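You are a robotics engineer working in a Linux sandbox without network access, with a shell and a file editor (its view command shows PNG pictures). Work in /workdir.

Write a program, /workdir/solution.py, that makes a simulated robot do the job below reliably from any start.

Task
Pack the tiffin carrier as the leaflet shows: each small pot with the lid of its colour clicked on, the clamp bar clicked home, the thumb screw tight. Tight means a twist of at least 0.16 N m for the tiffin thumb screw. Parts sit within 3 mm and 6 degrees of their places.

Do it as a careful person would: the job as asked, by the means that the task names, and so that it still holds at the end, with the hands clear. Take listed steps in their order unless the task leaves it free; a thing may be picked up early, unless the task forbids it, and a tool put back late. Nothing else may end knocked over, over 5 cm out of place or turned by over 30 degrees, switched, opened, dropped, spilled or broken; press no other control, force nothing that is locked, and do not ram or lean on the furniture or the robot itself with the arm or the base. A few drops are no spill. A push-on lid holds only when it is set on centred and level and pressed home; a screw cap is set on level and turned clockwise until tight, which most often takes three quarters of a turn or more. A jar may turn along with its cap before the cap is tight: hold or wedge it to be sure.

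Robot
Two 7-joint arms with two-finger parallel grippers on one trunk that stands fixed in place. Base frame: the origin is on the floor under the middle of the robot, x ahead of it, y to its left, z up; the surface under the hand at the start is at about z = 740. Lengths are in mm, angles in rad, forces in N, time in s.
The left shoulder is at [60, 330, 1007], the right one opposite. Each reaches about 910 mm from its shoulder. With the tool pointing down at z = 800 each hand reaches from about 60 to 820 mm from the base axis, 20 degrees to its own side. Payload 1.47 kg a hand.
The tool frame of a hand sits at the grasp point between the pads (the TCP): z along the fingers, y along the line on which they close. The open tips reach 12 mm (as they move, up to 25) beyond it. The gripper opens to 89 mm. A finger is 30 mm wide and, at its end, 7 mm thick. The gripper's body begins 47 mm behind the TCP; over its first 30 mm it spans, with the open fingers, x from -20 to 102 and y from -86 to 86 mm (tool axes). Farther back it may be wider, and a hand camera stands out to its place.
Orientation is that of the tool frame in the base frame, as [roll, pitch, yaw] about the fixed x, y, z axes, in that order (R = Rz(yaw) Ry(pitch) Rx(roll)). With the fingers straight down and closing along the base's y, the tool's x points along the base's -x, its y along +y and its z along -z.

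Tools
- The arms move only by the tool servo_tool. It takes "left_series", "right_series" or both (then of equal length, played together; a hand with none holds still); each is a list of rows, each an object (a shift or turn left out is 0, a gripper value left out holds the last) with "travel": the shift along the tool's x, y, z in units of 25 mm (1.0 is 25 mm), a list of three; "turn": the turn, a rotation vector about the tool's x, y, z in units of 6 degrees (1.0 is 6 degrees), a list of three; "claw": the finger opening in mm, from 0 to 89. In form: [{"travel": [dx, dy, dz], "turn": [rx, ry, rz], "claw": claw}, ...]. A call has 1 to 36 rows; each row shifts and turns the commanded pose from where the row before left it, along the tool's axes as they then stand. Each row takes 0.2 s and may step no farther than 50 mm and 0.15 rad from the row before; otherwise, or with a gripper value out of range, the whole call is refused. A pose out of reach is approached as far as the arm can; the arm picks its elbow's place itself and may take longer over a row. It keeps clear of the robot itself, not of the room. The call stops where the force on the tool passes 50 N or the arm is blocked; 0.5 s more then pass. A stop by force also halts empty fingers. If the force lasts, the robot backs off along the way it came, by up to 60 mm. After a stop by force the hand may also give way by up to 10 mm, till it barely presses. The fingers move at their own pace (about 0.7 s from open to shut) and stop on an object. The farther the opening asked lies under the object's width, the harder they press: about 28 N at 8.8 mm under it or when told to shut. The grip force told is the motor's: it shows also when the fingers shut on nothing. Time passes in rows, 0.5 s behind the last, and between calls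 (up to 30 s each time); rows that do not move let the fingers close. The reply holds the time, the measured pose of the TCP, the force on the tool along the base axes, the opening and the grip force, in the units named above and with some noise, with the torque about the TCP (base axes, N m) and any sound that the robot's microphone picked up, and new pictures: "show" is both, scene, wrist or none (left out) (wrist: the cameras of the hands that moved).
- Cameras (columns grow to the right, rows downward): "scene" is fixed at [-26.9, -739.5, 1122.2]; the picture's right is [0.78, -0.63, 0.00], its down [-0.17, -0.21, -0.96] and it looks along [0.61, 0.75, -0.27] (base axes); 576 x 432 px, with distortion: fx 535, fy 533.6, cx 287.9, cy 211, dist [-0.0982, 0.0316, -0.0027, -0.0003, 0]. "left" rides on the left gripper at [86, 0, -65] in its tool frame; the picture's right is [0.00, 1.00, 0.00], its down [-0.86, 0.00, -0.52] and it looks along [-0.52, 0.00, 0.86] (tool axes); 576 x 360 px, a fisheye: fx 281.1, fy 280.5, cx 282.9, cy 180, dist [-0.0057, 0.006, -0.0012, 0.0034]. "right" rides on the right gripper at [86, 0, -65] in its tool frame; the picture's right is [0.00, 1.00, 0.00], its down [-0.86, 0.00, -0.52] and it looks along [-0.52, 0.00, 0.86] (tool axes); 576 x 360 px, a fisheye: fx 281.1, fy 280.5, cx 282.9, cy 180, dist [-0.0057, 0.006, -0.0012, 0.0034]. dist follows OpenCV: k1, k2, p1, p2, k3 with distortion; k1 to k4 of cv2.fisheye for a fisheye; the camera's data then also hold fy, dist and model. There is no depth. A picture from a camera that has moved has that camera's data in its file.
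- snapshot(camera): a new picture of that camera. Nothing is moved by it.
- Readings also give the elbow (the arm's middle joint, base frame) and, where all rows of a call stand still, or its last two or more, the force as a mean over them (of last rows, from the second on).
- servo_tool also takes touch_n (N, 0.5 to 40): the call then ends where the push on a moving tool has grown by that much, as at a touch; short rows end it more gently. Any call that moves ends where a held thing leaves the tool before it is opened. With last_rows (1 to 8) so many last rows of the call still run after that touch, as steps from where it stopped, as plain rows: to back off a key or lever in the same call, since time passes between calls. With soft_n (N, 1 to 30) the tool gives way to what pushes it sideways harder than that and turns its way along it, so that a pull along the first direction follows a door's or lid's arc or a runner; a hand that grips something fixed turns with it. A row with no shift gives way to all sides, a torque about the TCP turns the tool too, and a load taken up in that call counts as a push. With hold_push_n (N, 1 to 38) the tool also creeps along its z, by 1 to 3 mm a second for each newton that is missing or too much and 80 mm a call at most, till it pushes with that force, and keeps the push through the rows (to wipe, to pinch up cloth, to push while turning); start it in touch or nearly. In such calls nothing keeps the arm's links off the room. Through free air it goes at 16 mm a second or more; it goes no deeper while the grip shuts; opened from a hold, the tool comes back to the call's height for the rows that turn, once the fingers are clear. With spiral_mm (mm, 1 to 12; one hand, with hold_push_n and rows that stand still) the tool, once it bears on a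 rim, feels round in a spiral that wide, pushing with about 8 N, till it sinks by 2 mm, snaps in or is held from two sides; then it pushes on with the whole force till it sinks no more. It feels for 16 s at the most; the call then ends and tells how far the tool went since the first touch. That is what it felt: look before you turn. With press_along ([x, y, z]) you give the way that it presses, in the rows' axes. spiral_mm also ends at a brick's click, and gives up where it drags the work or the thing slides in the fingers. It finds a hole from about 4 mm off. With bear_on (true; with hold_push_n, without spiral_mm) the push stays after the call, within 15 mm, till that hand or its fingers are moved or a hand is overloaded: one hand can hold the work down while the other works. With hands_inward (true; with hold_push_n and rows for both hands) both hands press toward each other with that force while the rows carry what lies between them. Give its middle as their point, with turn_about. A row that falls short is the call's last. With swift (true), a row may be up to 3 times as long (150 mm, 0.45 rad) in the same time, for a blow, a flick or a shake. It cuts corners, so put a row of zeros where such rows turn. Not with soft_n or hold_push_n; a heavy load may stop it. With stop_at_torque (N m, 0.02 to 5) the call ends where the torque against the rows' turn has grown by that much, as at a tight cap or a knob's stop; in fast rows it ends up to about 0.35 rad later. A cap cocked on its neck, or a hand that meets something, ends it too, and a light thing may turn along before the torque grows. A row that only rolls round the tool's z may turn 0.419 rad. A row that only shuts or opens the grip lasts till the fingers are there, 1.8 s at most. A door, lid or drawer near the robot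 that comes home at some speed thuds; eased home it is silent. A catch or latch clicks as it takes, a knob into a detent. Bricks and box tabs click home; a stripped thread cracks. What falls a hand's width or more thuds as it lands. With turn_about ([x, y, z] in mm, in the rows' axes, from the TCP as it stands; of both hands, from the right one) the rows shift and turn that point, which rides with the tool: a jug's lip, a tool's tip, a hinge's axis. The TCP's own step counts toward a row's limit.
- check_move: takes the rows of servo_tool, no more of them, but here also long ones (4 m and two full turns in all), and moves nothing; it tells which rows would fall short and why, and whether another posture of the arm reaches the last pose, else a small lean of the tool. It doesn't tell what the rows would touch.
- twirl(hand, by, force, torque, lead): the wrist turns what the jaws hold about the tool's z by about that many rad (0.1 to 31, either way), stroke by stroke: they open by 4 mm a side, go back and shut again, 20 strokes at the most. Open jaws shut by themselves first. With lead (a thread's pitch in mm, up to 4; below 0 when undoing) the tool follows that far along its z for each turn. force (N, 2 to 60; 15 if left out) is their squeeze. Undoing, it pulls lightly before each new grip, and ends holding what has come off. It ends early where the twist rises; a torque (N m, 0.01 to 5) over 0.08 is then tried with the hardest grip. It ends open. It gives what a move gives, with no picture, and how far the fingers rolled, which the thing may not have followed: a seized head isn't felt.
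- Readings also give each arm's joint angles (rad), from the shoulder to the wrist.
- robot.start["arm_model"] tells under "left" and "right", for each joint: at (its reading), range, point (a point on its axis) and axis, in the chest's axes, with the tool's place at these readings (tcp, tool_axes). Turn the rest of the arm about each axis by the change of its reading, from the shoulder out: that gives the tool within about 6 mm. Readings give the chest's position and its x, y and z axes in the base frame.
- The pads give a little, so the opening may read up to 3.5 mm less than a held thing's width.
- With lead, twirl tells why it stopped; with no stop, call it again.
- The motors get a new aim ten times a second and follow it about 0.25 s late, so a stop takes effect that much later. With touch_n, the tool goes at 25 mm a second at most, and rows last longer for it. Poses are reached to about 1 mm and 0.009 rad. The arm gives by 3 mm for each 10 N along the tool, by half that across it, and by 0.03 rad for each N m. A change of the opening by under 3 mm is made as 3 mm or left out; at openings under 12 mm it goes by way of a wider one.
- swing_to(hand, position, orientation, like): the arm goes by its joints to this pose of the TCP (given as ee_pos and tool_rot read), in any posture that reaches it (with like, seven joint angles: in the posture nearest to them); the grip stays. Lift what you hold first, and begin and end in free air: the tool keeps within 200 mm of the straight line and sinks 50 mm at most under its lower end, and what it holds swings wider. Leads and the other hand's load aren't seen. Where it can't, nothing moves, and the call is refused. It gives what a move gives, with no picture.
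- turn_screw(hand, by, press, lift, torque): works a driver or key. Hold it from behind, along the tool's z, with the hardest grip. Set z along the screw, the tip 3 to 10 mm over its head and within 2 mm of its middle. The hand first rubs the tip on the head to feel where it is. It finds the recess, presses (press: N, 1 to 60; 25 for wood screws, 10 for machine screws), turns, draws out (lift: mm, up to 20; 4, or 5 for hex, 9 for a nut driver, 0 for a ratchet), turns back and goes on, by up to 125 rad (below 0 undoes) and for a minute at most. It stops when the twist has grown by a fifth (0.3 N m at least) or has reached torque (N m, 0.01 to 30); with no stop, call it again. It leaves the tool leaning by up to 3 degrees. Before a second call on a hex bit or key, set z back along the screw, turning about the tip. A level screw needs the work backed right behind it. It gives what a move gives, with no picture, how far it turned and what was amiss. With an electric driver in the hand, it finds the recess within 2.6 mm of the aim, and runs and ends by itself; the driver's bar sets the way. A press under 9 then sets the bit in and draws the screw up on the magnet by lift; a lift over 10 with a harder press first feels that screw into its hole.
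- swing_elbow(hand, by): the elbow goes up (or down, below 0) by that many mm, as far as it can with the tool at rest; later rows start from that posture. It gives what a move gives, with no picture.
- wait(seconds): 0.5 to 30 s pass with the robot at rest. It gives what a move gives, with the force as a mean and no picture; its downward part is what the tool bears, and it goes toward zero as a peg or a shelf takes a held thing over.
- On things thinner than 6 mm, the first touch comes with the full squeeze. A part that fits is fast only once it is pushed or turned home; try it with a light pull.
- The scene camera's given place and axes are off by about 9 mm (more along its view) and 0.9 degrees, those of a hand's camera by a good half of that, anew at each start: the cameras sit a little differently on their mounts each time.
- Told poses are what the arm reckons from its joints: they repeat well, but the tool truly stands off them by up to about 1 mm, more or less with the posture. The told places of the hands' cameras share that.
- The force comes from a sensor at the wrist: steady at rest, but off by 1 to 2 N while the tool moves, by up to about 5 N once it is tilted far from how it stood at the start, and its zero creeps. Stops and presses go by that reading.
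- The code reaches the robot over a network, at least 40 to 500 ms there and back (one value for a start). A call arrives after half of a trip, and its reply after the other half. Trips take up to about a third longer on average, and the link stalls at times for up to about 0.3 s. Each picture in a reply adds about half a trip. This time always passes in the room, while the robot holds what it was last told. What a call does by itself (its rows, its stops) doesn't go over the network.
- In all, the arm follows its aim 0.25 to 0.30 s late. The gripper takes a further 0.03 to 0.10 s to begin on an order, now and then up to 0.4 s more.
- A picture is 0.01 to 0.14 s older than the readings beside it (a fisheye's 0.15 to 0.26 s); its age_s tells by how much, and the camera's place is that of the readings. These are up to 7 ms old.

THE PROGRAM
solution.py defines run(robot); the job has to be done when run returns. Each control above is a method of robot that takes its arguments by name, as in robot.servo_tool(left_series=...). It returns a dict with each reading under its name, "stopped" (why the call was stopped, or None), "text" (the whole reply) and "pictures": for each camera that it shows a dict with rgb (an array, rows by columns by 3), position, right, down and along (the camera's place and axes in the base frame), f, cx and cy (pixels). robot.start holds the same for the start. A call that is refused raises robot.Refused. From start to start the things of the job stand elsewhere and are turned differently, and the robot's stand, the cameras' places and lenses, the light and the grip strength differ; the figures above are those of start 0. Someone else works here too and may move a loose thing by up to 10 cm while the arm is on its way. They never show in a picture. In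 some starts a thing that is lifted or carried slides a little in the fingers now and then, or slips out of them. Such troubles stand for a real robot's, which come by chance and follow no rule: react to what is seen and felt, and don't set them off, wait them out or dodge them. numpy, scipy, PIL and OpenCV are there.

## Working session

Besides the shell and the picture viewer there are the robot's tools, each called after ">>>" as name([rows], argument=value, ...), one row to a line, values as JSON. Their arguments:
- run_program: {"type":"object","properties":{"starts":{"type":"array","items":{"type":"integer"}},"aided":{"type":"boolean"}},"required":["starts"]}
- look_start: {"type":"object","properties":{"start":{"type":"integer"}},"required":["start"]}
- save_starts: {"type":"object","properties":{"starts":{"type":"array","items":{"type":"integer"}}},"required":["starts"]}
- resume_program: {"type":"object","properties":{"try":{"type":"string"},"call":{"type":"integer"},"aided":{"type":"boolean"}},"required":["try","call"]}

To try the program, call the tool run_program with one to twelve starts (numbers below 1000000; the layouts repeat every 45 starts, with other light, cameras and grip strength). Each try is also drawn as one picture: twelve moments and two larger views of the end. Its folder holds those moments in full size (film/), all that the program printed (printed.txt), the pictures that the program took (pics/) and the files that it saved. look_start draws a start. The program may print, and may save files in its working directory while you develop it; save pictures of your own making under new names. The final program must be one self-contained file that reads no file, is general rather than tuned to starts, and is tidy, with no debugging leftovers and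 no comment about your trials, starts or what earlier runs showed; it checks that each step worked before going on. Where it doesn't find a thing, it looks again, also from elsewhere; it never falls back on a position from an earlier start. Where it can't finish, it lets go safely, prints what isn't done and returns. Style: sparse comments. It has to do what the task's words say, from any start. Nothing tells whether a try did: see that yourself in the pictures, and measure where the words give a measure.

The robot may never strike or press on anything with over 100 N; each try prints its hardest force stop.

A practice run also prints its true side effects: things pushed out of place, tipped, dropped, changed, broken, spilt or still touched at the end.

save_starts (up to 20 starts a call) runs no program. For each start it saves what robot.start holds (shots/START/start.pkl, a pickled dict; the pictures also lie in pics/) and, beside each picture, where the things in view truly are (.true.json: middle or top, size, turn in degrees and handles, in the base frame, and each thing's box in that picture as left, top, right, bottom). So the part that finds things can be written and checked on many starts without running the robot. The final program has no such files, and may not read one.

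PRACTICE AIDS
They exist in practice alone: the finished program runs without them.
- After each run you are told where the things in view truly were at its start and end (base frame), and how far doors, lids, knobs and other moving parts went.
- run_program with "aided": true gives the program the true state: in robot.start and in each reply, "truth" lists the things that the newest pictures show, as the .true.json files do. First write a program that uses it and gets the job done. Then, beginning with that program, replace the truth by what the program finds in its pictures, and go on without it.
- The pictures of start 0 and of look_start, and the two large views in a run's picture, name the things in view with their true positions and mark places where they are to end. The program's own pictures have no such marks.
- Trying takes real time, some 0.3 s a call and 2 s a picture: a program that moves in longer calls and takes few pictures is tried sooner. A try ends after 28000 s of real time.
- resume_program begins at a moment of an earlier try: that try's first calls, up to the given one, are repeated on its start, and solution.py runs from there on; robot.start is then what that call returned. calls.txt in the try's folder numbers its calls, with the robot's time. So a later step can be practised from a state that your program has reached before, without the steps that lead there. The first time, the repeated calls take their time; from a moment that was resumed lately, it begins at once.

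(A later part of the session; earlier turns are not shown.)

```bash
cd /workdir && wc -l src/*.py && cat src/m_job.py
```

```text
   72 src/a_head.py
   10 src/b_dims.py
  194 src/c_arm.py
  212 src/d_view.py
   95 src/e_shapes.py
   72 src/f_maps.py
  239 src/g_things.py
  242 src/h_scene.py
  640 src/m_job.py
 1776 total


# ---------------------------------------------------------------- the job

Step = namedtuple('Step', 'words work args vital', defaults=((), True))
SEAT, SIDES = (-7, 0.7), (0, np.pi)
NUDGES = 1.3 * np.array([(0, 0, 0), (0, 0, 0), (1, 0, 0), (-1, 0, 0), (0, 1, 0), (0, -1, 0),
                         (1, 1, 0), (-1, -1, 0), (1, -1, 0), (-1, 1, 0), (2, 0, 0), (-2, 0, 0)])


class Hold:
    """A thing's pose in the hand. A round thing's y axis is taken along the line on which the fingers close."""

    def __init__(self, arm, thing):
        self.arm, self.thing, self.width = arm, thing, arm.width
        self.take(thing.p, thing.R)
        grip = self.p - self.R[:, 2] * self.p[2] / self.R[2, 2]
        if isinstance(thing, Tin):
            self.p = self.p - grip + [0, np.sign(grip[1]) * TIN_WALL, 0]
        else:
            self.p[1] -= self.p[1] if isinstance(thing, Screw) else grip[1]

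    def take(self, p, R):
        if self.thing.round:
            x = unit(np.cross(self.arm.R[:, 1], R[:, 2]))
            R = np.c_[x, np.cross(R[:, 2], x), R[:, 2]]
        self.p, self.R = self.arm.R.T @ (p - self.arm.p), self.arm.R.T @ R

    @property
    def pose(self):
        return self.arm.p + self.arm.R @ self.p, self.arm.R @ self.R

    @property
    def gripped(self):
        return self.arm.squeezing and self.arm.width > self.width - 1.5

    def hand(self, p, R):
        """The hand's pose that puts the thing at this pose."""
        return p - R @ self.R.T @ self.p, R @ self.R.T

    def let_go(self):
        self.thing.p, self.thing.R = self.last_pose = self.pose

    def regrips(self):
        """The hand's poses for taking the thing the same way again: where it was let go, and where it is now."""
        p, R = self.last_pose
        return self.hand(p, R), self.hand(self.thing.p, spin(bearing((R if self.thing.round else self.thing.R)[:, 0])))

    def height_over(self, level, R):
        """How high the hand has to be for the thing and the fingers to clear a level."""
        points = np.vstack([self.p + self.thing.hull() @ self.R.T, hand_points(round(self.width))])
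        return max(level - (points @ R[2]).min(), CRUISE - 5)

    def measure(self, view):
        """Finds the thing in the hand: about as it was gripped, or else wherever it has slid to."""
        thing, (p, R) = self.thing, self.pose
        pivot = (self.arm.p + self.arm.R[:, 2] * 17 - p) @ R[:, 2]
        axes = np.eye(3) if isinstance(thing, Screw) else view.R
        fit = surest(Fit([view], thing.shape, p, R, thing.slid, reaches, axes, pivot)
                     for reaches in ((8, 4, 2.5, 2), (22, 12, 6, 3, 2)))
        if not self.gripped or fit.score < 0.3:
            raise Trouble(f'the {thing.name} is not seen in the hand')
        kept = Fit([view], thing.shape, p, R, thing.gripped, (5, 2.5, 2), axes)
        # One picture tells little about a shift along the line of sight.
        shift, tilt = fit.p - p, norm(fit.R[:, 2] - R[:, 2]) * thing.radius
        close = norm(np.cross(shift, unit(p - view.eye))) < 1.6 and norm(shift) < 6 and tilt < 1.5
        if norm(kept.p - p) < 1.6 and (close or kept.score > 0.8 * fit.score):
            fit = kept
        self.take(fit.p, fit.R)

    def mask(self, view):
        p, R = self.pose
        return view.without(p + self.thing.hull() @ R.T)


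class Job:
    def __init__(self, robot):
        state = dict(robot.start)
        self.arms = self.left, self.right = Arm(robot, 'left', state), Arm(robot, 'right', state)
        self.scene, self.refused = Scene(), robot.Refused
        self.arm = self.hold = self.last = None

    def park(self):
        if self.arm:
            self.arm.retire()
        self.arm = None

    def use(self, arm):
        if self.arm is not arm:
            self.park()
        self.arm = arm
        return arm

    def serves(self, arm):
        return arm.spare(at(self.scene.frame.p, 950)) > 20

    def arm_for(self, p):
        """The arm on that side of the carrier, unless only the other one reaches both this place and the carrier."""
        arms = self.arms if p[1] > self.scene.frame.p[1] + 60 else self.arms[::-1]
        return max(arms, key=lambda arm: (min(arm.spare(p), 15), self.serves(arm)))

    def view_from(self, arm, p, yaw):
        self.use(arm)
        if p[2] >= CRUISE or norm((arm.p - p)[:2]) > 20:
            arm.travel(at(p, max(p[2], CRUISE)), down(yaw), claw=89)
        if p[2] < CRUISE:
            arm.move(arm.within(p), down(yaw))
        return self.scene.unpacked(arm.look()) if self.scene.packed else arm.look()

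    # finding things

    def survey(self):
        scene, views = self.scene, []
        for arm in self.arms:
            arm.retire()
        for dx in (0, 80, -80):
            for arm, stations in ((self.left, [(450, 200, 270), (540, 280, 180), (450, 300, 90)]),
                                  (self.right, [(450, -100, 90), (520, -180, 180), (430, -180, 270)])):
                views += [self.view_from(arm, np.array([x + dx, y, 1060.0]), rad(yaw)) for x, y, yaw in stations]
            if scene.find_frame(views):
                break
        else:
            raise Trouble('the frame is not found')
        over_frame = [(0, 0, CRUISE, 270), (0, 0, CRUISE, 90)]
        for arm, stations in ((self.right, [(-110, -390, CRUISE, 270), (-70, -390, CRUISE, 180)]
                               + [(-60, -250, 880, yaw) for yaw in (90, 180, 270)] + over_frame),
                              (self.left, [(-50, 290, 900, yaw) for yaw in (90, 180, 270)] + over_frame)):
            views += [self.view_from(arm, at(scene.frame.p, z) + [dx, dy, 0], rad(yaw)) for dx, dy, z, yaw in stations]
            calibrate(arm, views, [scene.frame], True)
        scene.measure_board(views)
        missing = scene.search(scene.loose, views, scene.board.p, (260, 580))
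        flat = [thing for thing in scene.loose
                if thing not in missing and thing.p[2] == BOARD and scene.inside(thing.p) > 5]
        for arm in (self.right, self.left):
            calibrate(arm, views, [scene.frame] + flat, False)
        scene.measure_frame(views[-2:])
        for thing in missing:
            self.hunt(thing)

    def hunt(self, thing):
        """Looks for a thing around where it was last, then all over the table."""
        scene, views, last = self.scene, [], thing.p
        if last is not None:
            arm = self.arm_for(last)
            for yaw in (180, 180 + 70 * arm.sign, 180 - 70 * arm.sign):
                spot = at(last, CRUISE + 20) + 10 * heading(rad(yaw))
                views.append(self.view_from(arm, spot, bearing(spot - arm.shoulder) + rad(yaw)))
                if not scene.search([thing], views, last, 170):
                    return
        for dy in (-420, -250, -80, 110, 260, 390):
            arm = self.left if dy > 0 else self.right
            for dx, yaw in ((-90, 180), (40, 180), (-60, 90 * -arm.sign)):
                views.append(self.view_from(arm, at(scene.board.p, CRUISE + 10) + [dx + 50, dy, 0], rad(yaw)))
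            if not scene.search([thing], views, scene.board.p + [0, dy, 0], 330, 0.45):
                return
        raise Trouble(f'the {thing.name} is not found')

    # taking and setting down

    def choose_grasp(self, arm, thing, failed):
        """The best grasp, and how much room the hand has there."""
        blocks = self.scene.blocks([thing])

        def room(grasp):
            return self.scene.clearance(grasp.p + hand_points(grasp.opening) @ grasp.R.T, blocks)

        def merit(grasp):
            roll = abs(arm.roll(grasp.p, grasp.R))
            if roll > 2.45:
                return -np.inf
            free = room(grasp)
            tried = sum(angle_between(other.R, grasp.R) < 0.35 and other.width == grasp.width for other in failed)
            return (min(free, 12) + 5 * min(free - 5, 0) + 2 * min(arm.spare(grasp.p), 0) + 12 * grasp.direct
                    - grasp.cost - 1.5 * roll - 1.5 * angle_between(arm.R, grasp.R) - 15 * tried)

        best = max(thing.grasps(), key=merit)
        return best, room(best)

    def approach(self, arm, thing, views, failed, sure):
        """Comes down over a thing in stages, looking at each; gives the grasp, or None if it must begin anew."""
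        scene = self.scene
        grasp, _ = self.choose_grasp(arm, thing, failed)
        arm.travel(at(grasp.p, CRUISE), down(yaw_of(grasp.R)), claw=grasp.opening)
        for stage, height in enumerate((95, 38, None)):
            view = scene.unpacked(arm.look())
            if stage == 0:
                scene.review(view, thing)
            if facing([view], thing.p, thing.radius):
                if scene.still_there(thing, view, stage == 0):
                    views.append(view)
                    scene.refine(thing, views)
                elif not sure:
                    views.clear()
                    if scene.search([thing], [view], thing.p, 130, 0.45, 3):
                        self.hunt(thing)
                    return None
            last, (grasp, room) = grasp, self.choose_grasp(arm, thing, failed)
            strayed = norm(grasp.p - last.p) > 20 or angle_between(grasp.R, last.R) > 0.4
            if strayed or not height and grasp.width != last.width:
                return None
            if height:
                guard = {'touch_n': 8} if room < 3 else {}
                if arm.go(arm.within(grasp.p + UP * height), grasp.R, claw=grasp.opening, **guard)['stopped']:
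                    failed.append(grasp)
                    return None
        return grasp

    def close_on(self, thing, grasp):
        """Down to a grasp, and grips; tells whether the thing is in the hand."""
        arm = self.arm
        if not (arm.feel(grasp.p + UP * 24, grasp.R, 5, 8) or arm.feel(grasp.p, grasp.R, 3, 5)):
            arm.settle(grasp.p, grasp.R)
        if norm(arm.p - grasp.p) < 2.5:
            arm.grip(thing.squeeze)
            if arm.squeezing and abs(arm.width - grasp.width) < 2.5:
                self.hold = Hold(arm, thing)
                return True
            arm.grip(grasp.opening)
        return False

    def take(self, thing):
        """Grips a thing and lifts it; tells whether it can go to its place as it is held."""
        views, failed, sure = [], [], False
        for _ in range(10):
            if thing.p is None:
                self.hunt(thing)
            arm, before = self.use(self.arm_for(thing.p)), thing.p
            grasp = self.approach(arm, thing, views, failed, sure)
            sure = not grasp and norm(thing.p - before) < 5
            if grasp:
                if self.close_on(thing, grasp):
                    arm.move(arm.p + UP * 25, step=8)
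                    return grasp.direct and self.serves(arm)
                views.clear()
                failed.append(grasp)
        raise Trouble(f'the {thing.name} could not be gripped')

    def fetch(self, thing):
        for _ in range(4):
            if self.take(thing):
                return self.hold
            self.set_aside()
        raise Trouble(f'the {thing.name} could not be gripped the right way')

    def carry(self, p, R):
        """Over everything, to above where the thing has this pose."""
        hold, arm = self.hold, self.arm
        hand, axes = hold.hand(p, R)
        if max(axes[2, 2], arm.R[2, 2]) > -0.8 and angle_between(axes, arm.R) > 0.3:
            arm.rise(1060)
            arm.move(arm.within(at((arm.p + hand) / 2, 1060)), down(yaw_of(axes)), step=30)
            arm.move(arm.within(at(hand, 1060)), axes, step=30)
        else:
            arm.rise(hold.height_over(OVERHEAD, arm.R))
        arm.move(arm.within(at(hand, hold.height_over(OVERHEAD, axes))), axes, step=30)

    def lower(self, p, R, legs, force, slack):
        """Down onto a place in legs (height, step), of which the last may end in a touch; tells if it got there."""
        arm = self.arm
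        hand, axes = self.hold.hand(p, R)
        for height, step in legs[:-1]:
            if arm.feel(hand + UP * height, axes, step, force + step / 2) and arm.p[2] > hand[2] + height + 1:
                return False
        for extra in (0, 2):
            arm.feel(hand + UP * legs[-1][0], axes, legs[-1][1], force + extra)
            if arm.p[2] < hand[2] + slack:
                return arm.p[2] > hand[2] - 4.5
        return False

    def release(self, opening):
        self.last, self.hold = self.hold, None
        self.last.let_go()
        self.arm.grip(opening)

    def free_pose(self, barred):
        """A pose on the board for what the hand holds, with room around it and within easy reach."""
        hold, arm, scene = self.hold, self.arm, self.scene
        thing, blocks = hold.thing, scene.blocks([hold.thing])
        taker = max((arm, *self.arms), key=self.serves)
        spots = (scene.board.p + ground(np.zeros(3), BOARD_HALF - 45)[::8, ::8] @ scene.board.R.T).reshape(-1, 3)
        room = (norm(spots[:, None, :2] - blocks[:, :2], axis=2) - blocks[:, 3]).min(1) - thing.radius
        apart = norm(spots - scene.frame.p, axis=1) - thing.radius
        reach = [min(arm.spare(at(spot, CRUISE)), taker.spare(at(spot, CRUISE)), 0) for spot in spots]
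        merit = np.minimum(room, 45) + np.minimum(apart, 150) / 2 - norm(spots - hold.pose[0], axis=1) / 30 + reach
        merit -= np.maximum(-arm.sign * spots[:, 1] - 150, 0) / 2
        for spot in barred:
            merit[norm(spots - spot, axis=1) < 100] -= 100

        def ease(offer):
            p, R = offer
            hand, axes = hold.hand(p, R)
            room = scene.clearance(hand + hand_points(round(hold.width) + 12) @ axes.T, blocks)
            roll, next_roll = (abs(each.roll(hand, axes)) for each in (arm, self.arm_for(p)))
            return (min(room, 10) + min(arm.spare(at(hand, CRUISE), axes), 0) / 4 - 30 * max(roll - 2.3, 0)
                    - 3 * abs(next_roll - np.pi / 2) - 20 * axes[2, 2])

        return max(((spot + UP * thing.rest, R) for spot in spots[np.argsort(-merit)[:5]] for R in thing.rests()),
                   key=ease)

    def set_aside(self):
        """Sets what the hand holds on a free spot of the board, so that it can be taken afresh."""
        hold, arm, barred = self.hold, self.arm, []
        while len(barred) < 4:
            p, R = self.free_pose(barred)
            hand, axes = hold.hand(p, R)
            self.carry(p, R)
            if norm((arm.p - hand)[:2]) < 50:
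                arm.move(hand + UP * 70, axes)
                self.lower(p, R, [(10, 3), SEAT], 3, 6)
            if norm(arm.p - hand) < 25:
                self.release(hold.width + 12)
                hold.thing.p, hold.thing.R = at(hold.thing.p, p[2]), R
                return arm.move(arm.p + UP * 45, step=10)
            barred.append(p)
        raise Trouble(f'the {hold.thing.name} could not be set down')

    def put(self, place, legs, force=2.0, slack=2.5):
        """Brings what the hand holds to its place in the carrier, looking at both before it goes down."""
        hold, arm = self.hold, self.arm
        for tried, nudge in enumerate(NUDGES):
            self.carry(*place())
            view = arm.look()
            hold.measure(view)
            if not self.scene.follow_carrier([hold.mask(view)]):
                break
            (p, R), arm.snapped = place(), False
            if self.lower(p + R @ nudge, R, legs, force, slack + tried / 8):
                return
        self.set_aside()
        views = self.look_round()
        self.scene.follow_carrier(views)
        self.scene.measure_frame(views)
        raise Trouble(f'the {hold.thing.name} does not go into its place')

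    def regrip(self, thing):
        arm = self.arm
        for hand, axes in self.last.regrips() if self.last and self.last.thing is thing else ():
            arm.travel(at(hand, CRUISE), axes, claw=thing.opening)
            if self.close_on(thing, Grasp(hand, axes, thing.opening, thing.width)):
                return arm.move(arm.p + UP * 25, step=4)
        raise Trouble(f'the {thing.name} could not be gripped again')

    def pack(self, thing, put, check):
        """Puts a thing in and checks it; one that sits badly is gripped again as before and put in anew."""
        if not self.scene.carries(thing):
            self.fetch(thing)
            put(self.hold, self.arm)
        if not check():
            self.regrip(thing)
            put(self.hold, self.arm)
            if not check():
                raise Trouble(f'the {thing.name} does not sit in its place')
        self.scene.pack(thing)

    def look_in(self, yaw=np.pi, height=995):
        """A view into the top of the carrier, which is measured again."""
        arm = self.arm
        arm.rise(height, 12)
        arm.move(arm.within(at(self.scene.frame.p + 40 * heading(yaw), height)), down(yaw), claw=70)
        return arm.look()

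    def look_round(self):
        return [self.look_in(np.pi + rad(angle) * self.arm.sign, CRUISE) for angle in (-60, 0)]

    def find_inside(self, thing, shape, z, height=995):
        """Measures a thing that lies level at this height in the carrier, from other sides too if need be."""
        R = spin(bearing(thing.R[:, 0]))
        for yaw in rad([180, 130, 230]):
            view = self.look_in(yaw, height)
            self.scene.follow_carrier([view])
            for shifts in ([0], [10 * heading(way) for way in YAWS[::6]]):
                fit = surest(Fit([view], shape, at(thing.p, z) + shift, R, thing.free, reaches)
                             for shift in shifts for reaches in ((6, 3, 2), (16, 8, 4, 2)))
                if fit.score > 0.4:
                    return thing.take(fit)
        self.scene.lose(thing)
        raise Trouble(f'the {thing.name} is not seen in the carrier')

    def touch(self, p, R):
        """Sets the shut finger tips on a point from above; gives the height at which they met it."""
        arm = self.arm
        arm.rise(p[2] + tip_depth(0) + 10, 8)
        arm.grip(0)
        arm.move(p + UP * (tip_depth(0) + 9), R, step=25)
        arm.feel(p + UP * (tip_depth(0) - 6), R, 1, 2)
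        return arm.p[2] - tip_depth(0)

    def click(self, p, R):
        """Presses on a point harder and harder till a snap is heard, unless what lies there is too high."""
        arm = self.arm
        if self.touch(p, R) < p[2] + 4.5:
            arm.press(38)
        arm.move(arm.p + UP * 15, step=5)
        return arm.snapped

    # the leaflet's steps

    def nested(self, thing, level, free):
        """Whether a tin or the lid lies level and all the way down in the one below."""
        scene, views = self.scene, self.look_round()
        flat = thing.fit(views, at(thing.p, level), align(thing.R[:, 2], UP) @ thing.R, reaches=(6, 3, 2))
        fit = thing.fit(views, flat.p, flat.R, free, (3, 2, 2) if flat.score > 0.4 else (16, 8, 4, 2))
        if fit.score < 0.35:
            scene.lose(thing)
            raise Trouble(f'the {thing.name} is not seen in the frame')
        seated = fit.p[2] + TIN_RADIUS * norm(fit.R[:2, 2]) < level + 2.6
        thing.take(flat if seated else fit)
        scene.measure_frame(views)
        return seated and (thing.round or abs(thing.R[:, 0] @ scene.frame.R[:, 1]) < 0.1)

    def stack(self, tin):
        scene, frame = self.scene, self.scene.frame
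        level = BOARD + BASE_HEIGHT if scene.top is frame else scene.top.p[2] + TIN_PITCH

        def put(hold, arm):
            def effort(R):
                hand, axes = hold.hand(at(frame.p, OVERHEAD), frame.R @ R)
                return max(abs(arm.roll(hand, axes)), 2.2) * 1000 - arm.spare(hand)

            half_turn = min((np.eye(3), spin(np.pi)), key=effort)
            legs = [(964 - level, 3), (952 - level, 1), (9, 3), SEAT]
            self.put(lambda: (at((frame.p + scene.top.p) / 2, level), frame.R @ half_turn), legs, 3, 1)
            self.release(tin.opening)

        self.pack(tin, put, lambda: self.nested(tin, level, 'xyzabc'))

    def outward(self, angle):
        """From the divided tin's middle to a compartment; angle 0 is the one nearest to the robot."""
        way = self.scene.tins[-1].R[:, 1]
        return spin(angle) @ (-np.sign(way[0]) * way)

    def compartment(self, angle, radius=COMPARTMENT):
        return self.scene.tins[-1].p + UP * TIN_FLOOR + radius * self.outward(angle)

    def in_compartment(self, thing, shape, angle):
        self.find_inside(thing, shape, self.compartment(angle)[2])
        placed = norm(thing.p - self.compartment(angle)) < thing.leeway
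        thing.leeway = min(thing.leeway + 0.15, 2.8)
        return placed

    def set_pot(self, pot, angle):
        pot.offset = -6 * np.cos(angle)

        def put(hold, arm):
            self.put(lambda: (self.compartment(angle), spin(bearing(self.outward(0)))), [(47, 3), (4, 2), SEAT])
            self.release(pot.opening)

        self.pack(pot, put, lambda: self.in_compartment(pot, pot_rim, angle))

    def close_pot(self, cap, pot, angle):
        cap.offset, seat = -5 * np.cos(angle), pot.p[2] + CAP_SEAT

        def put(hold, arm):
            self.put(lambda: (at(pot.p, seat), spin(bearing(self.outward(0)))), [(31, 3), (11, 2), SEAT])
            self.release(cap.opening)

        def check():
            self.find_inside(cap, cap_top, seat)
            return norm((cap.p - pot.p)[:2]) < 5 and self.click(cap.p + UP * cap.height, down(bearing(self.outward(0))))

        self.pack(cap, put, check)

    def draw(self, thing, shift):
        """Draws a thing along the divided tin's floor with the finger tips on its top."""
        self.touch(thing.p + UP * thing.height, down(bearing(self.outward(0))))
        self.arm.move(self.arm.p + shift + 0.8 * unit(shift), step=0.6, hold_push_n=2)
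        self.arm.move(self.arm.p + UP * 15, step=5)

    def centre_pots(self):
        for cap, angle in zip(self.scene.caps, SIDES):
            for leeway in (1.1, 1.3, 1.6, 2.0, 2.4):
                self.find_inside(cap, cap_top, self.compartment(angle)[2] + CAP_SEAT)
                off = at(self.compartment(angle) - cap.p, 0)
                if norm(off) < leeway:
                    break
                self.draw(cap, off)
            else:
                raise Trouble(f'the pot with the {cap.name} does not stay in its place')

    def set_laddoo(self, laddoo, angle):
        """The fingers only fit in at one place between the pots' lids and the wall, and stay clear of the dividers."""
        def way():
            yaws = bearing(self.outward(angle)) + np.array([0, np.pi])
            return spin(min(yaws, key=lambda yaw: abs(self.arm.roll(self.compartment(angle), down(yaw)))))

        def beyond(R):
            """How much farther out than the fingers' middle it would lie."""
            return (R @ self.hold.R.T @ self.hold.p) @ self.outward(angle)

        def put(hold, arm):
            if not -2 < beyond(way()) < 1.2:
                self.set_aside()
                self.fetch(laddoo)
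            R, legs = way(), [(50, 3), (8, 2), (1.5, 0.7)]
            self.put(lambda: (self.compartment(angle, np.clip(COMPARTMENT, 33.2 + beyond(R), 34 + beyond(R))), R),
                     legs, 2, 5)
            self.release(laddoo.opening)

        def check():
            """One that lies beyond the fingers' reach is rolled back."""
            for _ in range(5):
                placed = self.in_compartment(laddoo, laddoo_shape, angle)
                off = self.compartment(angle) - laddoo.p
                if not 4.2 < norm(off) < 16:
                    break
                self.draw(laddoo, 1.6 * off)
            return placed

        self.pack(laddoo, put, check)

    def set_lid(self, lid):
        frame, tin = self.scene.frame, self.scene.tins[-1]
        level = tin.p[2] + TIN_PITCH

        def put(hold, arm):
            legs = [(46, 3), (33, 1), (9, 3), SEAT]
            self.put(lambda: (at((frame.p + 2 * tin.p) / 3, level), spin(np.pi)), legs, 2, 2.8)
            arm.press(6)
            self.release(lid.opening)

        self.pack(lid, put, lambda: self.nested(lid, level, 'xyzab'))

    def clamp(self, bar):
        frame = self.scene.frame

        def put(hold, arm):
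            half_turn = min((np.eye(3), spin(np.pi)), key=lambda R: abs(arm.roll(*hold.hand(frame.p, frame.R @ R))))
            self.put(lambda: (frame.p + UP * (BAR_SEAT + 1), frame.R @ half_turn), [(14, 3), (5, 1), SEAT], 3)
            self.release(bar.opening)

        def check():
            self.find_inside(bar, bar_shape, BOARD + BAR_SEAT, 1035)
            yaws = bearing(bar.R[:, 0]) + np.array([0, np.pi])
            R = down(min(yaws, key=lambda yaw: abs(self.arm.roll(bar.p, down(yaw)))))
            return norm((bar.p - frame.p)[:2]) < 5 and self.click(bar.p + UP * bar.height, R)

        self.pack(bar, put, check)

    def screw_in_bar(self, screw, z):
        arm, bar = self.arm, self.scene.bar
        for yaw in rad([180, 150, 210]):
            arm.travel(at(bar.p, 1050), down(bearing(bar.p - arm.shoulder) + yaw), claw=50)
            view = arm.look()
            self.scene.follow_carrier([view])
            fit = Fit([view], screw_head, at(bar.p, z))
            if fit.score > 0.4 and norm((fit.p - bar.p)[:2]) < 4:
                screw.take(fit)
                return True
        return False

    def start_screw(self, screw):
        """With a level hand: first the tip on the bar beside the hole, which tells its height, then into the hole."""
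        bar = self.scene.bar

        def put(hold, arm):
            R = spin(bearing(bar.p - arm.shoulder) - rad(60) * arm.sign + np.pi)
            beside = 28 * bar.R[:, 0] * np.sign(bar.R[1, 0]) * arm.sign + UP * SCREW_ON_BAR
            self.put(lambda: (bar.p + beside, R), [(14, 3), SEAT], 3, 14)
            arm.feel(arm.p - UP * 14, arm.R, 0.7, 3)
            p, axes = hold.pose
            hold.take(at(p, bar.p[2] + SCREW_ON_BAR), axes)
            self.put(lambda: (bar.p + UP * SCREW_LOOSE, R), [(16, 3), SEAT], 3, 3.5)
            self.release(45)
            arm.move(arm.p + UP * 50, step=15)
            arm.retire()

        def check():
            if not self.screw_in_bar(screw, bar.p[2] + SCREW_LOOSE):
                self.scene.lose(screw)
                raise Trouble(f'the {screw.name} is not seen in the bar')
            return True

        self.pack(screw, put, check)

    def tighten(self, screw):
        arm, lowest = self.arm, self.scene.bar.p[2] + SCREW_TIGHT
        if not self.screw_in_bar(screw, screw.p[2]):
            raise Trouble(f'the {screw.name} is not seen in the bar')
        R = down(yaw_of(arm.R))
        arm.settle(screw.p + UP * 36, R)
        arm.feel(screw.p + UP * 18, R, 3, 4)
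        for calls in range(1, 5):
            stopped = arm.call('twirl', hand=arm.side, by=18, force=10, torque=0.06, lead=1.25)['stopped']
            arm.move(at(screw.p, max(screw.p[2] - 3.5 * calls, lowest) + 18), R)
            if stopped:
                break
        tight = 'twist' in (stopped or '') and arm.twist(0.22)
        screw.p = at(screw.p, self.touch(at(screw.p, lowest + 11), R) - 7)
        arm.rise(1040, 10)
        if not tight or screw.p[2] > lowest + 3:
            raise Trouble(f'the {screw.name} is not tight')

    def steps(self):
        scene = self.scene
        return [Step('the frame found', self.survey),
                *(Step(f'the {tin.name} in the frame', self.stack, (tin,)) for tin in scene.tins),
                *(Step(f'the {pot.name} in its compartment', self.set_pot, (pot, side))
                  for pot, side in zip(scene.pots, SIDES)),
                *(Step(f'the {cap.name} clicked on', self.close_pot, (cap, pot, side))
                  for cap, pot, side in zip(scene.caps, scene.pots, SIDES)),
                Step('the closed pots centred', self.centre_pots, vital=False),
                *(Step(f'the {laddoo.name} in its place', self.set_laddoo, (laddoo, side + np.pi / 2), vital=False)
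                  for laddoo, side in zip(scene.laddoos, SIDES)),
                Step('the pots still in their places', self.centre_pots, vital=False),
                Step('the lid on', self.set_lid, (scene.lid,)),
                Step('the clamp bar clicked home', self.clamp, (scene.bar,)),
                Step('the thumb screw in the bar', self.start_screw, (scene.screw,)),
                Step('the thumb screw tight', self.tighten, (scene.screw,))]

    def free_hand(self):
        """Sets down what the hand still holds; what it has lost will be looked for below it."""
        hold, arm = self.hold, self.arm
        if hold and hold.gripped:
            self.set_aside()
        elif hold:
            self.last, self.hold = hold, None
            hold.let_go()
            hold.thing.p = at(hold.thing.p, BOARD)
        if arm:
            arm.rise(CRUISE, 12)

    def attempt(self, work, args=()):
        for _ in range(6):
            try:
                self.free_hand()
                work(*args)
                return True
            except (Trouble, self.refused) as trouble:
                print('Trouble:', trouble)
        return False


def run(robot):
    job, undone = Job(robot), []
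    for step in job.steps():
        if any(failed.vital for failed in undone) or not job.attempt(step.work, step.args):
            undone.append(step)
    job.attempt(job.park)
    if undone:
        print('Not done:', '; '.join(step.words for step in undone))
```

```bash
cd /workdir && cat src/h_scene.py
```

```text
# ---------------------------------------------------------------- the scene

MOUNT_SPREAD = np.array([0.01, 0.01, 0.01, 5, 5, 5, 0.01])


def facing(views, p, radius, least=0.3):
    """The views that best show what lies around a place."""
    ring = p + arc(radius, 10, 'step', spacing=radius / 3)[0][None]
    weights = np.array([view.read(view.clear, ring)[1].mean() for view in views])
    return [views[k] for k in np.argsort(-weights)[:8] if weights[k] > least]


def sighting(view, thing, p, R):
    """A fit in one view alone that bears with a camera not yet calibrated."""
    points = ground(at(p, BOARD), thing.radius + 34)
    cue = thing.cue([view], points) * (norm(points - at(p, BOARD), axis=-1) < 30)
    return thing.fit([view], points[np.unravel_index(cue.argmax(), cue.shape)], R, 'xy', (6, 3, 2))


def calibrate(arm, views, things, rough):
    """Adjusts the camera's mount till all its views agree on where the things are."""
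    views = [view for view in views if view.arm is arm]
    for first in (rough, False, False):
        seen = []
        for thing in things:
            p, R = thing.p, thing.R
            fits = [sighting(view, thing, p, R) if first else thing.fit([view], p, R, 'xy', (4, 2))
                    for view in facing(views, p, thing.radius)]
            marks = [mark for fit in fits for mark in fit.marks
                     if fit.score > 0.45 and fit.count > 30 and (first or norm(fit.p - p) < 6)]
            if len(marks) > 1:
                seen.append((thing, marks))
        if not seen:
            return

        def misfit(x):
            arm.mount, errors = x[:7] * MOUNT_SPREAD, []
            for (thing, marks), (dx, dy, yaw, growth) in zip(seen, x[7:].reshape(-1, 4)):
                axes = spin(yaw / 100) @ thing.R * (1 + growth / 100 * (1 - UP))
                errors.append(residuals(marks, axes, thing.p + [dx, dy, 0]))
            return np.concatenate(errors)

        x = np.r_[arm.mount / MOUNT_SPREAD, np.zeros(4 * len(seen))]
        for scale in (4, 1.5) if first else (0.7,):
            x = adjust(misfit, x, scale, np.r_[np.ones(7), np.tile([1e-3, 1e-3, 0.1, 1], len(seen))])
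        arm.mount = x[:7] * MOUNT_SPREAD
        for (thing, _), (dx, dy, yaw, _) in zip(seen, x[7:].reshape(-1, 4)):
            thing.p, thing.R = thing.p + [dx, dy, 0], spin(yaw / 100) @ thing.R


@lru_cache
def hand_points(opening):
    """Points on the hand's outline in the tool frame."""
    half, tip = opening / 2, tip_depth(opening)
    link = np.interp(opening, [0, 26, 45, 89], [56, 63, 72, 87])
    boxes = [(-15, 15, half, half + 7, tip - 40, tip), (-4, 4, half, half + 12, tip - 40, tip - 8),
             (-10, 10, half, half + 32, tip - 52, tip - 38), (-8, 8, 0, link, -68, -42), (-25, 25, 0, 52, -80, -47),
             (-36, 36, 0, 52, -140, -80), (-56, -35, 0, 17, -120, -80), (30, 110, 0, 17, -100, -62),
             (-38, 38, 0, 38, -190, -140)]
    points = []
    for k, box in enumerate(boxes):
        axes = [np.linspace(a, b, int((b - a) / (8 if k < 2 else 18)) + 2) for a, b in np.reshape(box, (3, 2))]
        points.append(np.stack(np.meshgrid(*axes), -1).reshape(-1, 3))
    return np.vstack(points + [part * [1, -1, 1] for part in points])


class Scene:
    def __init__(self):
        self.frame, self.board = Frame('frame'), None
        self.tins = [Tin('rice tin'), Tin('dal tin', 'yellow'), Tin('egg curry tin', 'red'), Tin('divided tin')]
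        self.pots = [Pot('pickle pot', 'red'), Pot('chutney pot', 'green')]
        self.caps = [Cap('pickle pot lid', 'red'), Cap('chutney pot lid', 'green')]
        self.laddoos = [Laddoo('first laddoo', 'orange'), Laddoo('second laddoo', 'orange')]
        self.lid, self.bar, self.screw = Lid('lid'), Bar('clamp bar'), Screw('thumb screw', 'yellow')
        self.loose = self.tins + self.pots + self.caps + self.laddoos + [self.lid, self.bar, self.screw]
        self.packed = []

    @property
    def top(self):
        """The uppermost round part of the carrier."""
        return ([self.frame] + [thing for thing in self.packed if isinstance(thing, (Tin, Lid))])[-1]

    @property
    def level(self):
        return self.top.p[2] + (TIN_HEIGHT if isinstance(self.top, Tin) else 7)

    def pack(self, thing):
        if thing in self.loose:
            self.loose.remove(thing)
            self.packed.append(thing)

    def lose(self, thing):
        if thing in self.loose:
            thing.p = None

    def carries(self, thing):
        """Whether a thing was last in or over the carrier."""
        return thing.p is not None and norm((thing.p - self.frame.p)[:2]) < 60

    def find_frame(self, views):
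        points, best = ground([500, 70, BOARD], (320, 500)), (0.5, None)
        for peak in peaks(self.frame.cue(views, points), points, 80, 12, 0.12):
            for yaw in rad([-90, -102, -78]):
                fits = [sighting(view, self.frame, points[peak], spin(yaw)) for view in facing(views, points[peak], 58)]
                score = sum(fit.score * fit.count for fit in fits) / (sum(fit.count for fit in fits) + 60)
                if score > best[0]:
                    best = score, max(fits, key=lambda fit: fit.score * fit.count)
        if best[1]:
            self.frame.take(best[1])
        return best[1] is not None

    def measure_board(self, views):
        self.board = Fit(views, board_shape, self.frame.p + self.frame.R @ BOARD_MIDDLE, self.frame.R, 'xyc', (8, 4, 2))
        self.screw.holder = self.board.p + self.board.R @ FIXTURES[0][:3]
        wood = self.board.p + ground(np.zeros(3), BOARD_HALF - 20)[::6, ::6] @ self.board.R.T
        for arm in {view.arm for view in views}:
            tints, weights = zip(*(view.read(view.tint, wood) for view in views if view.arm is arm))
            arm.wood = np.median(np.array(tints)[np.array(weights) > 0.3], 0)

    def inside(self, p):
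        """How far within the board's edge a place lies."""
        return (BOARD_HALF - np.abs((p - self.board.p) @ self.board.R)[..., :2]).min(-1)

    def blocks(self, but=(), fixtures=True):
        frame = self.frame
        blocks = [(*frame.p[:2], self.level + 20 * (self.top is self.lid), 60)]
        for end in (-1, 1):
            blocks += [(*(frame.p + frame.R @ [end * 63, 0, FRAME_HEIGHT]), 9),
                       (*at(frame.p + frame.R[:, 0] * end * 63, self.level), 15)]
        if fixtures:
            blocks += [(*(self.board.p + self.board.R @ [x, y, z]), radius) for x, y, z, radius in FIXTURES]
        for thing in self.loose:
            if thing.p is not None and thing not in but:
                blocks += thing.blocks()
        return np.array(blocks)

    def clearance(self, points, blocks):
        """How much room these points have. The wall beyond the tins and the leaflet behind the board count too."""
        out = np.hypot(points[:, :1] - blocks[:, 0], points[:, 1:2] - blocks[:, 1]) - blocks[:, 3]
        x, y, z = ((points - self.board.p) @ self.board.R).T
        things = np.maximum(out, points[:, 2:] - blocks[:, 2] + 3)
        board, table = np.maximum(-self.inside(points), z + 7), z + BOARD - TABLE + 7
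        leaflet, wall = BOARD_HALF[1] + 42 + 0.55 * z - y, BOARD_HALF[0] + 155 + x
        return min(room.min() for room in (things, board, table, leaflet, wall))

    def unpacked(self, view):
        """The view with the stack masked out."""
        levels = np.linspace(BOARD, self.level, 6)
        stack = np.vstack([at(self.frame.p, 0) + arc(60, z, 'step', spacing=15)[0] for z in levels])
        return view.without(stack) if self.packed else view

    def rate(self, thing, views, fits):
        for fit in fits:
            fit.score *= thing.likeness(views, fit)
        return fits

    def candidates(self, thing, views, middle, half, count):
        """Fits of a thing around a place, away from the things already known."""
        points = ground(at(middle, BOARD), np.add(half, thing.radius))
        points[self.inside(points) < 0, 2] = TABLE
        cue, fits = thing.cue(views, points) * (np.abs(points - middle)[..., :2] <= half).all(-1), []
        for x, y, _, radius in self.blocks([thing], False):
            cue[np.hypot(points[..., 0] - x, points[..., 1] - y) < radius + (25 if thing.radius > 50 else 4)] = 0
        for peak in peaks(cue, points, min(1.6 * thing.radius, 80), count, 0.15):
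            seen = facing(views, points[peak], thing.radius)
            if seen:
                fits += self.rate(thing, seen, thing.guesses(seen, points[peak], float(self.inside(points[peak]))))
        return fits

    def search(self, things, views, middle, half, least=0.38, count=6):
        """Looks for things afresh; the surest match of each size is settled first. Gives those not found."""
        missing = list(things)
        for kinds in ((Tin, Lid), (Pot, Cap, Laddoo, Screw), Bar):
            offers = [(fit, thing) for thing in things if isinstance(thing, kinds)
                      for fit in self.candidates(thing, views, middle, half, count)]
            for fit, thing in sorted(offers, key=lambda offer: -offer[0].score):
                taken = any(norm((other.p - fit.p)[:2]) < 0.7 * (other.radius + thing.radius)
                            for other in things if isinstance(other, kinds) and other not in missing)
                if thing in missing and fit.score > least and not taken:
                    thing.take(fit)
                    missing.remove(thing)
        return missing

    def still_there(self, thing, view, wary=True):
        fit = thing.fit([view], thing.p, thing.R)
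        return fit.score * (thing.likeness([view], fit) if wary else 1) > 0.38 and norm(fit.p - thing.p) < 6

    def refine(self, thing, views):
        inside = float(self.inside(thing.p))
        views = sorted(views, key=lambda view: norm(view.eye - thing.p))[:2 if inside > 15 else 4]
        fits = [thing.fit(views, thing.p, thing.R)]
        if inside < 15 or isinstance(thing, Screw):
            fits += thing.guesses(views, at(thing.p, BOARD if inside > 0 else TABLE), inside)
        thing.take(surest(self.rate(thing, views, fits)))

    def review(self, view, but):
        """Follows up the things that are no longer where they were."""
        for thing in self.loose:
            if thing is not but and thing.p is not None and facing([view], thing.p, thing.radius, 0.65):
                if not self.still_there(thing, view):
                    p, R = thing.p, thing.R
                    self.search([thing], [view], p, 120, 0.55, 3)
                    if norm(thing.p - p) < 15:
                        thing.p, thing.R = p, R

    def follow_carrier(self, views):
        """Measures the carrier's top again; False if it has been moved."""
        top, ring = self.top, [self.top.ring]
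        curves, free = (ring + dividers(), 'xyc') if top is self.tins[-1] else (ring, 'xy')
        fit = Fit(views, lambda eye: curves, top.p, top.R, free, (5, 3, 2))
        if fit.count < 45 or fit.score > 0.4 and norm(fit.p - top.p) < 4:
            if fit.count > 80 and top is not self.frame:
                top.take(fit)
            return True
        points = ground(top.p, 170)
        for peak in peaks(edge_maps(views, points, ring)[0], points, 30, 3, 0.25):
            found = Fit(views, lambda eye: ring, points[peak])
            if found.score > max(0.55, fit.score + 0.15):
                shift = found.p - top.p
                self.move_carrier(shift, np.eye(3))
                self.measure_frame(views)
                return norm(shift) < 4
        return True

    def move_carrier(self, shift, R):
        middle = self.frame.p
        for thing in [thing for thing in [self.frame] + self.packed + self.loose if self.carries(thing)]:
            thing.p, thing.R = middle + shift + R @ (thing.p - middle), R @ thing.R

    def measure_frame(self, views):
        """Fits the uprights, which may have been turned about the carrier's middle."""
        frame, shape = self.frame, frame_shape(self.level - BOARD if self.packed else 0)
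        fits = [Fit(views, shape, frame.p, spin(yaw) @ frame.R, 'xyc', (6, 3, 2)) for yaw in rad(np.arange(-88, 92, 4))]
        turned = [fit.doubted() for fit in fits if angle_between(fit.R, frame.R) > 0.05]
        fits = [fit for fit in fits if fit.score > 0.45 and fit.count > 40 and norm((fit.p - self.top.p)[:2]) < 4]
        if fits:
            fit = surest(fits)
            if fit in turned:
                self.move_carrier(0, fit.R @ frame.R.T)
            frame.take(fit)
```

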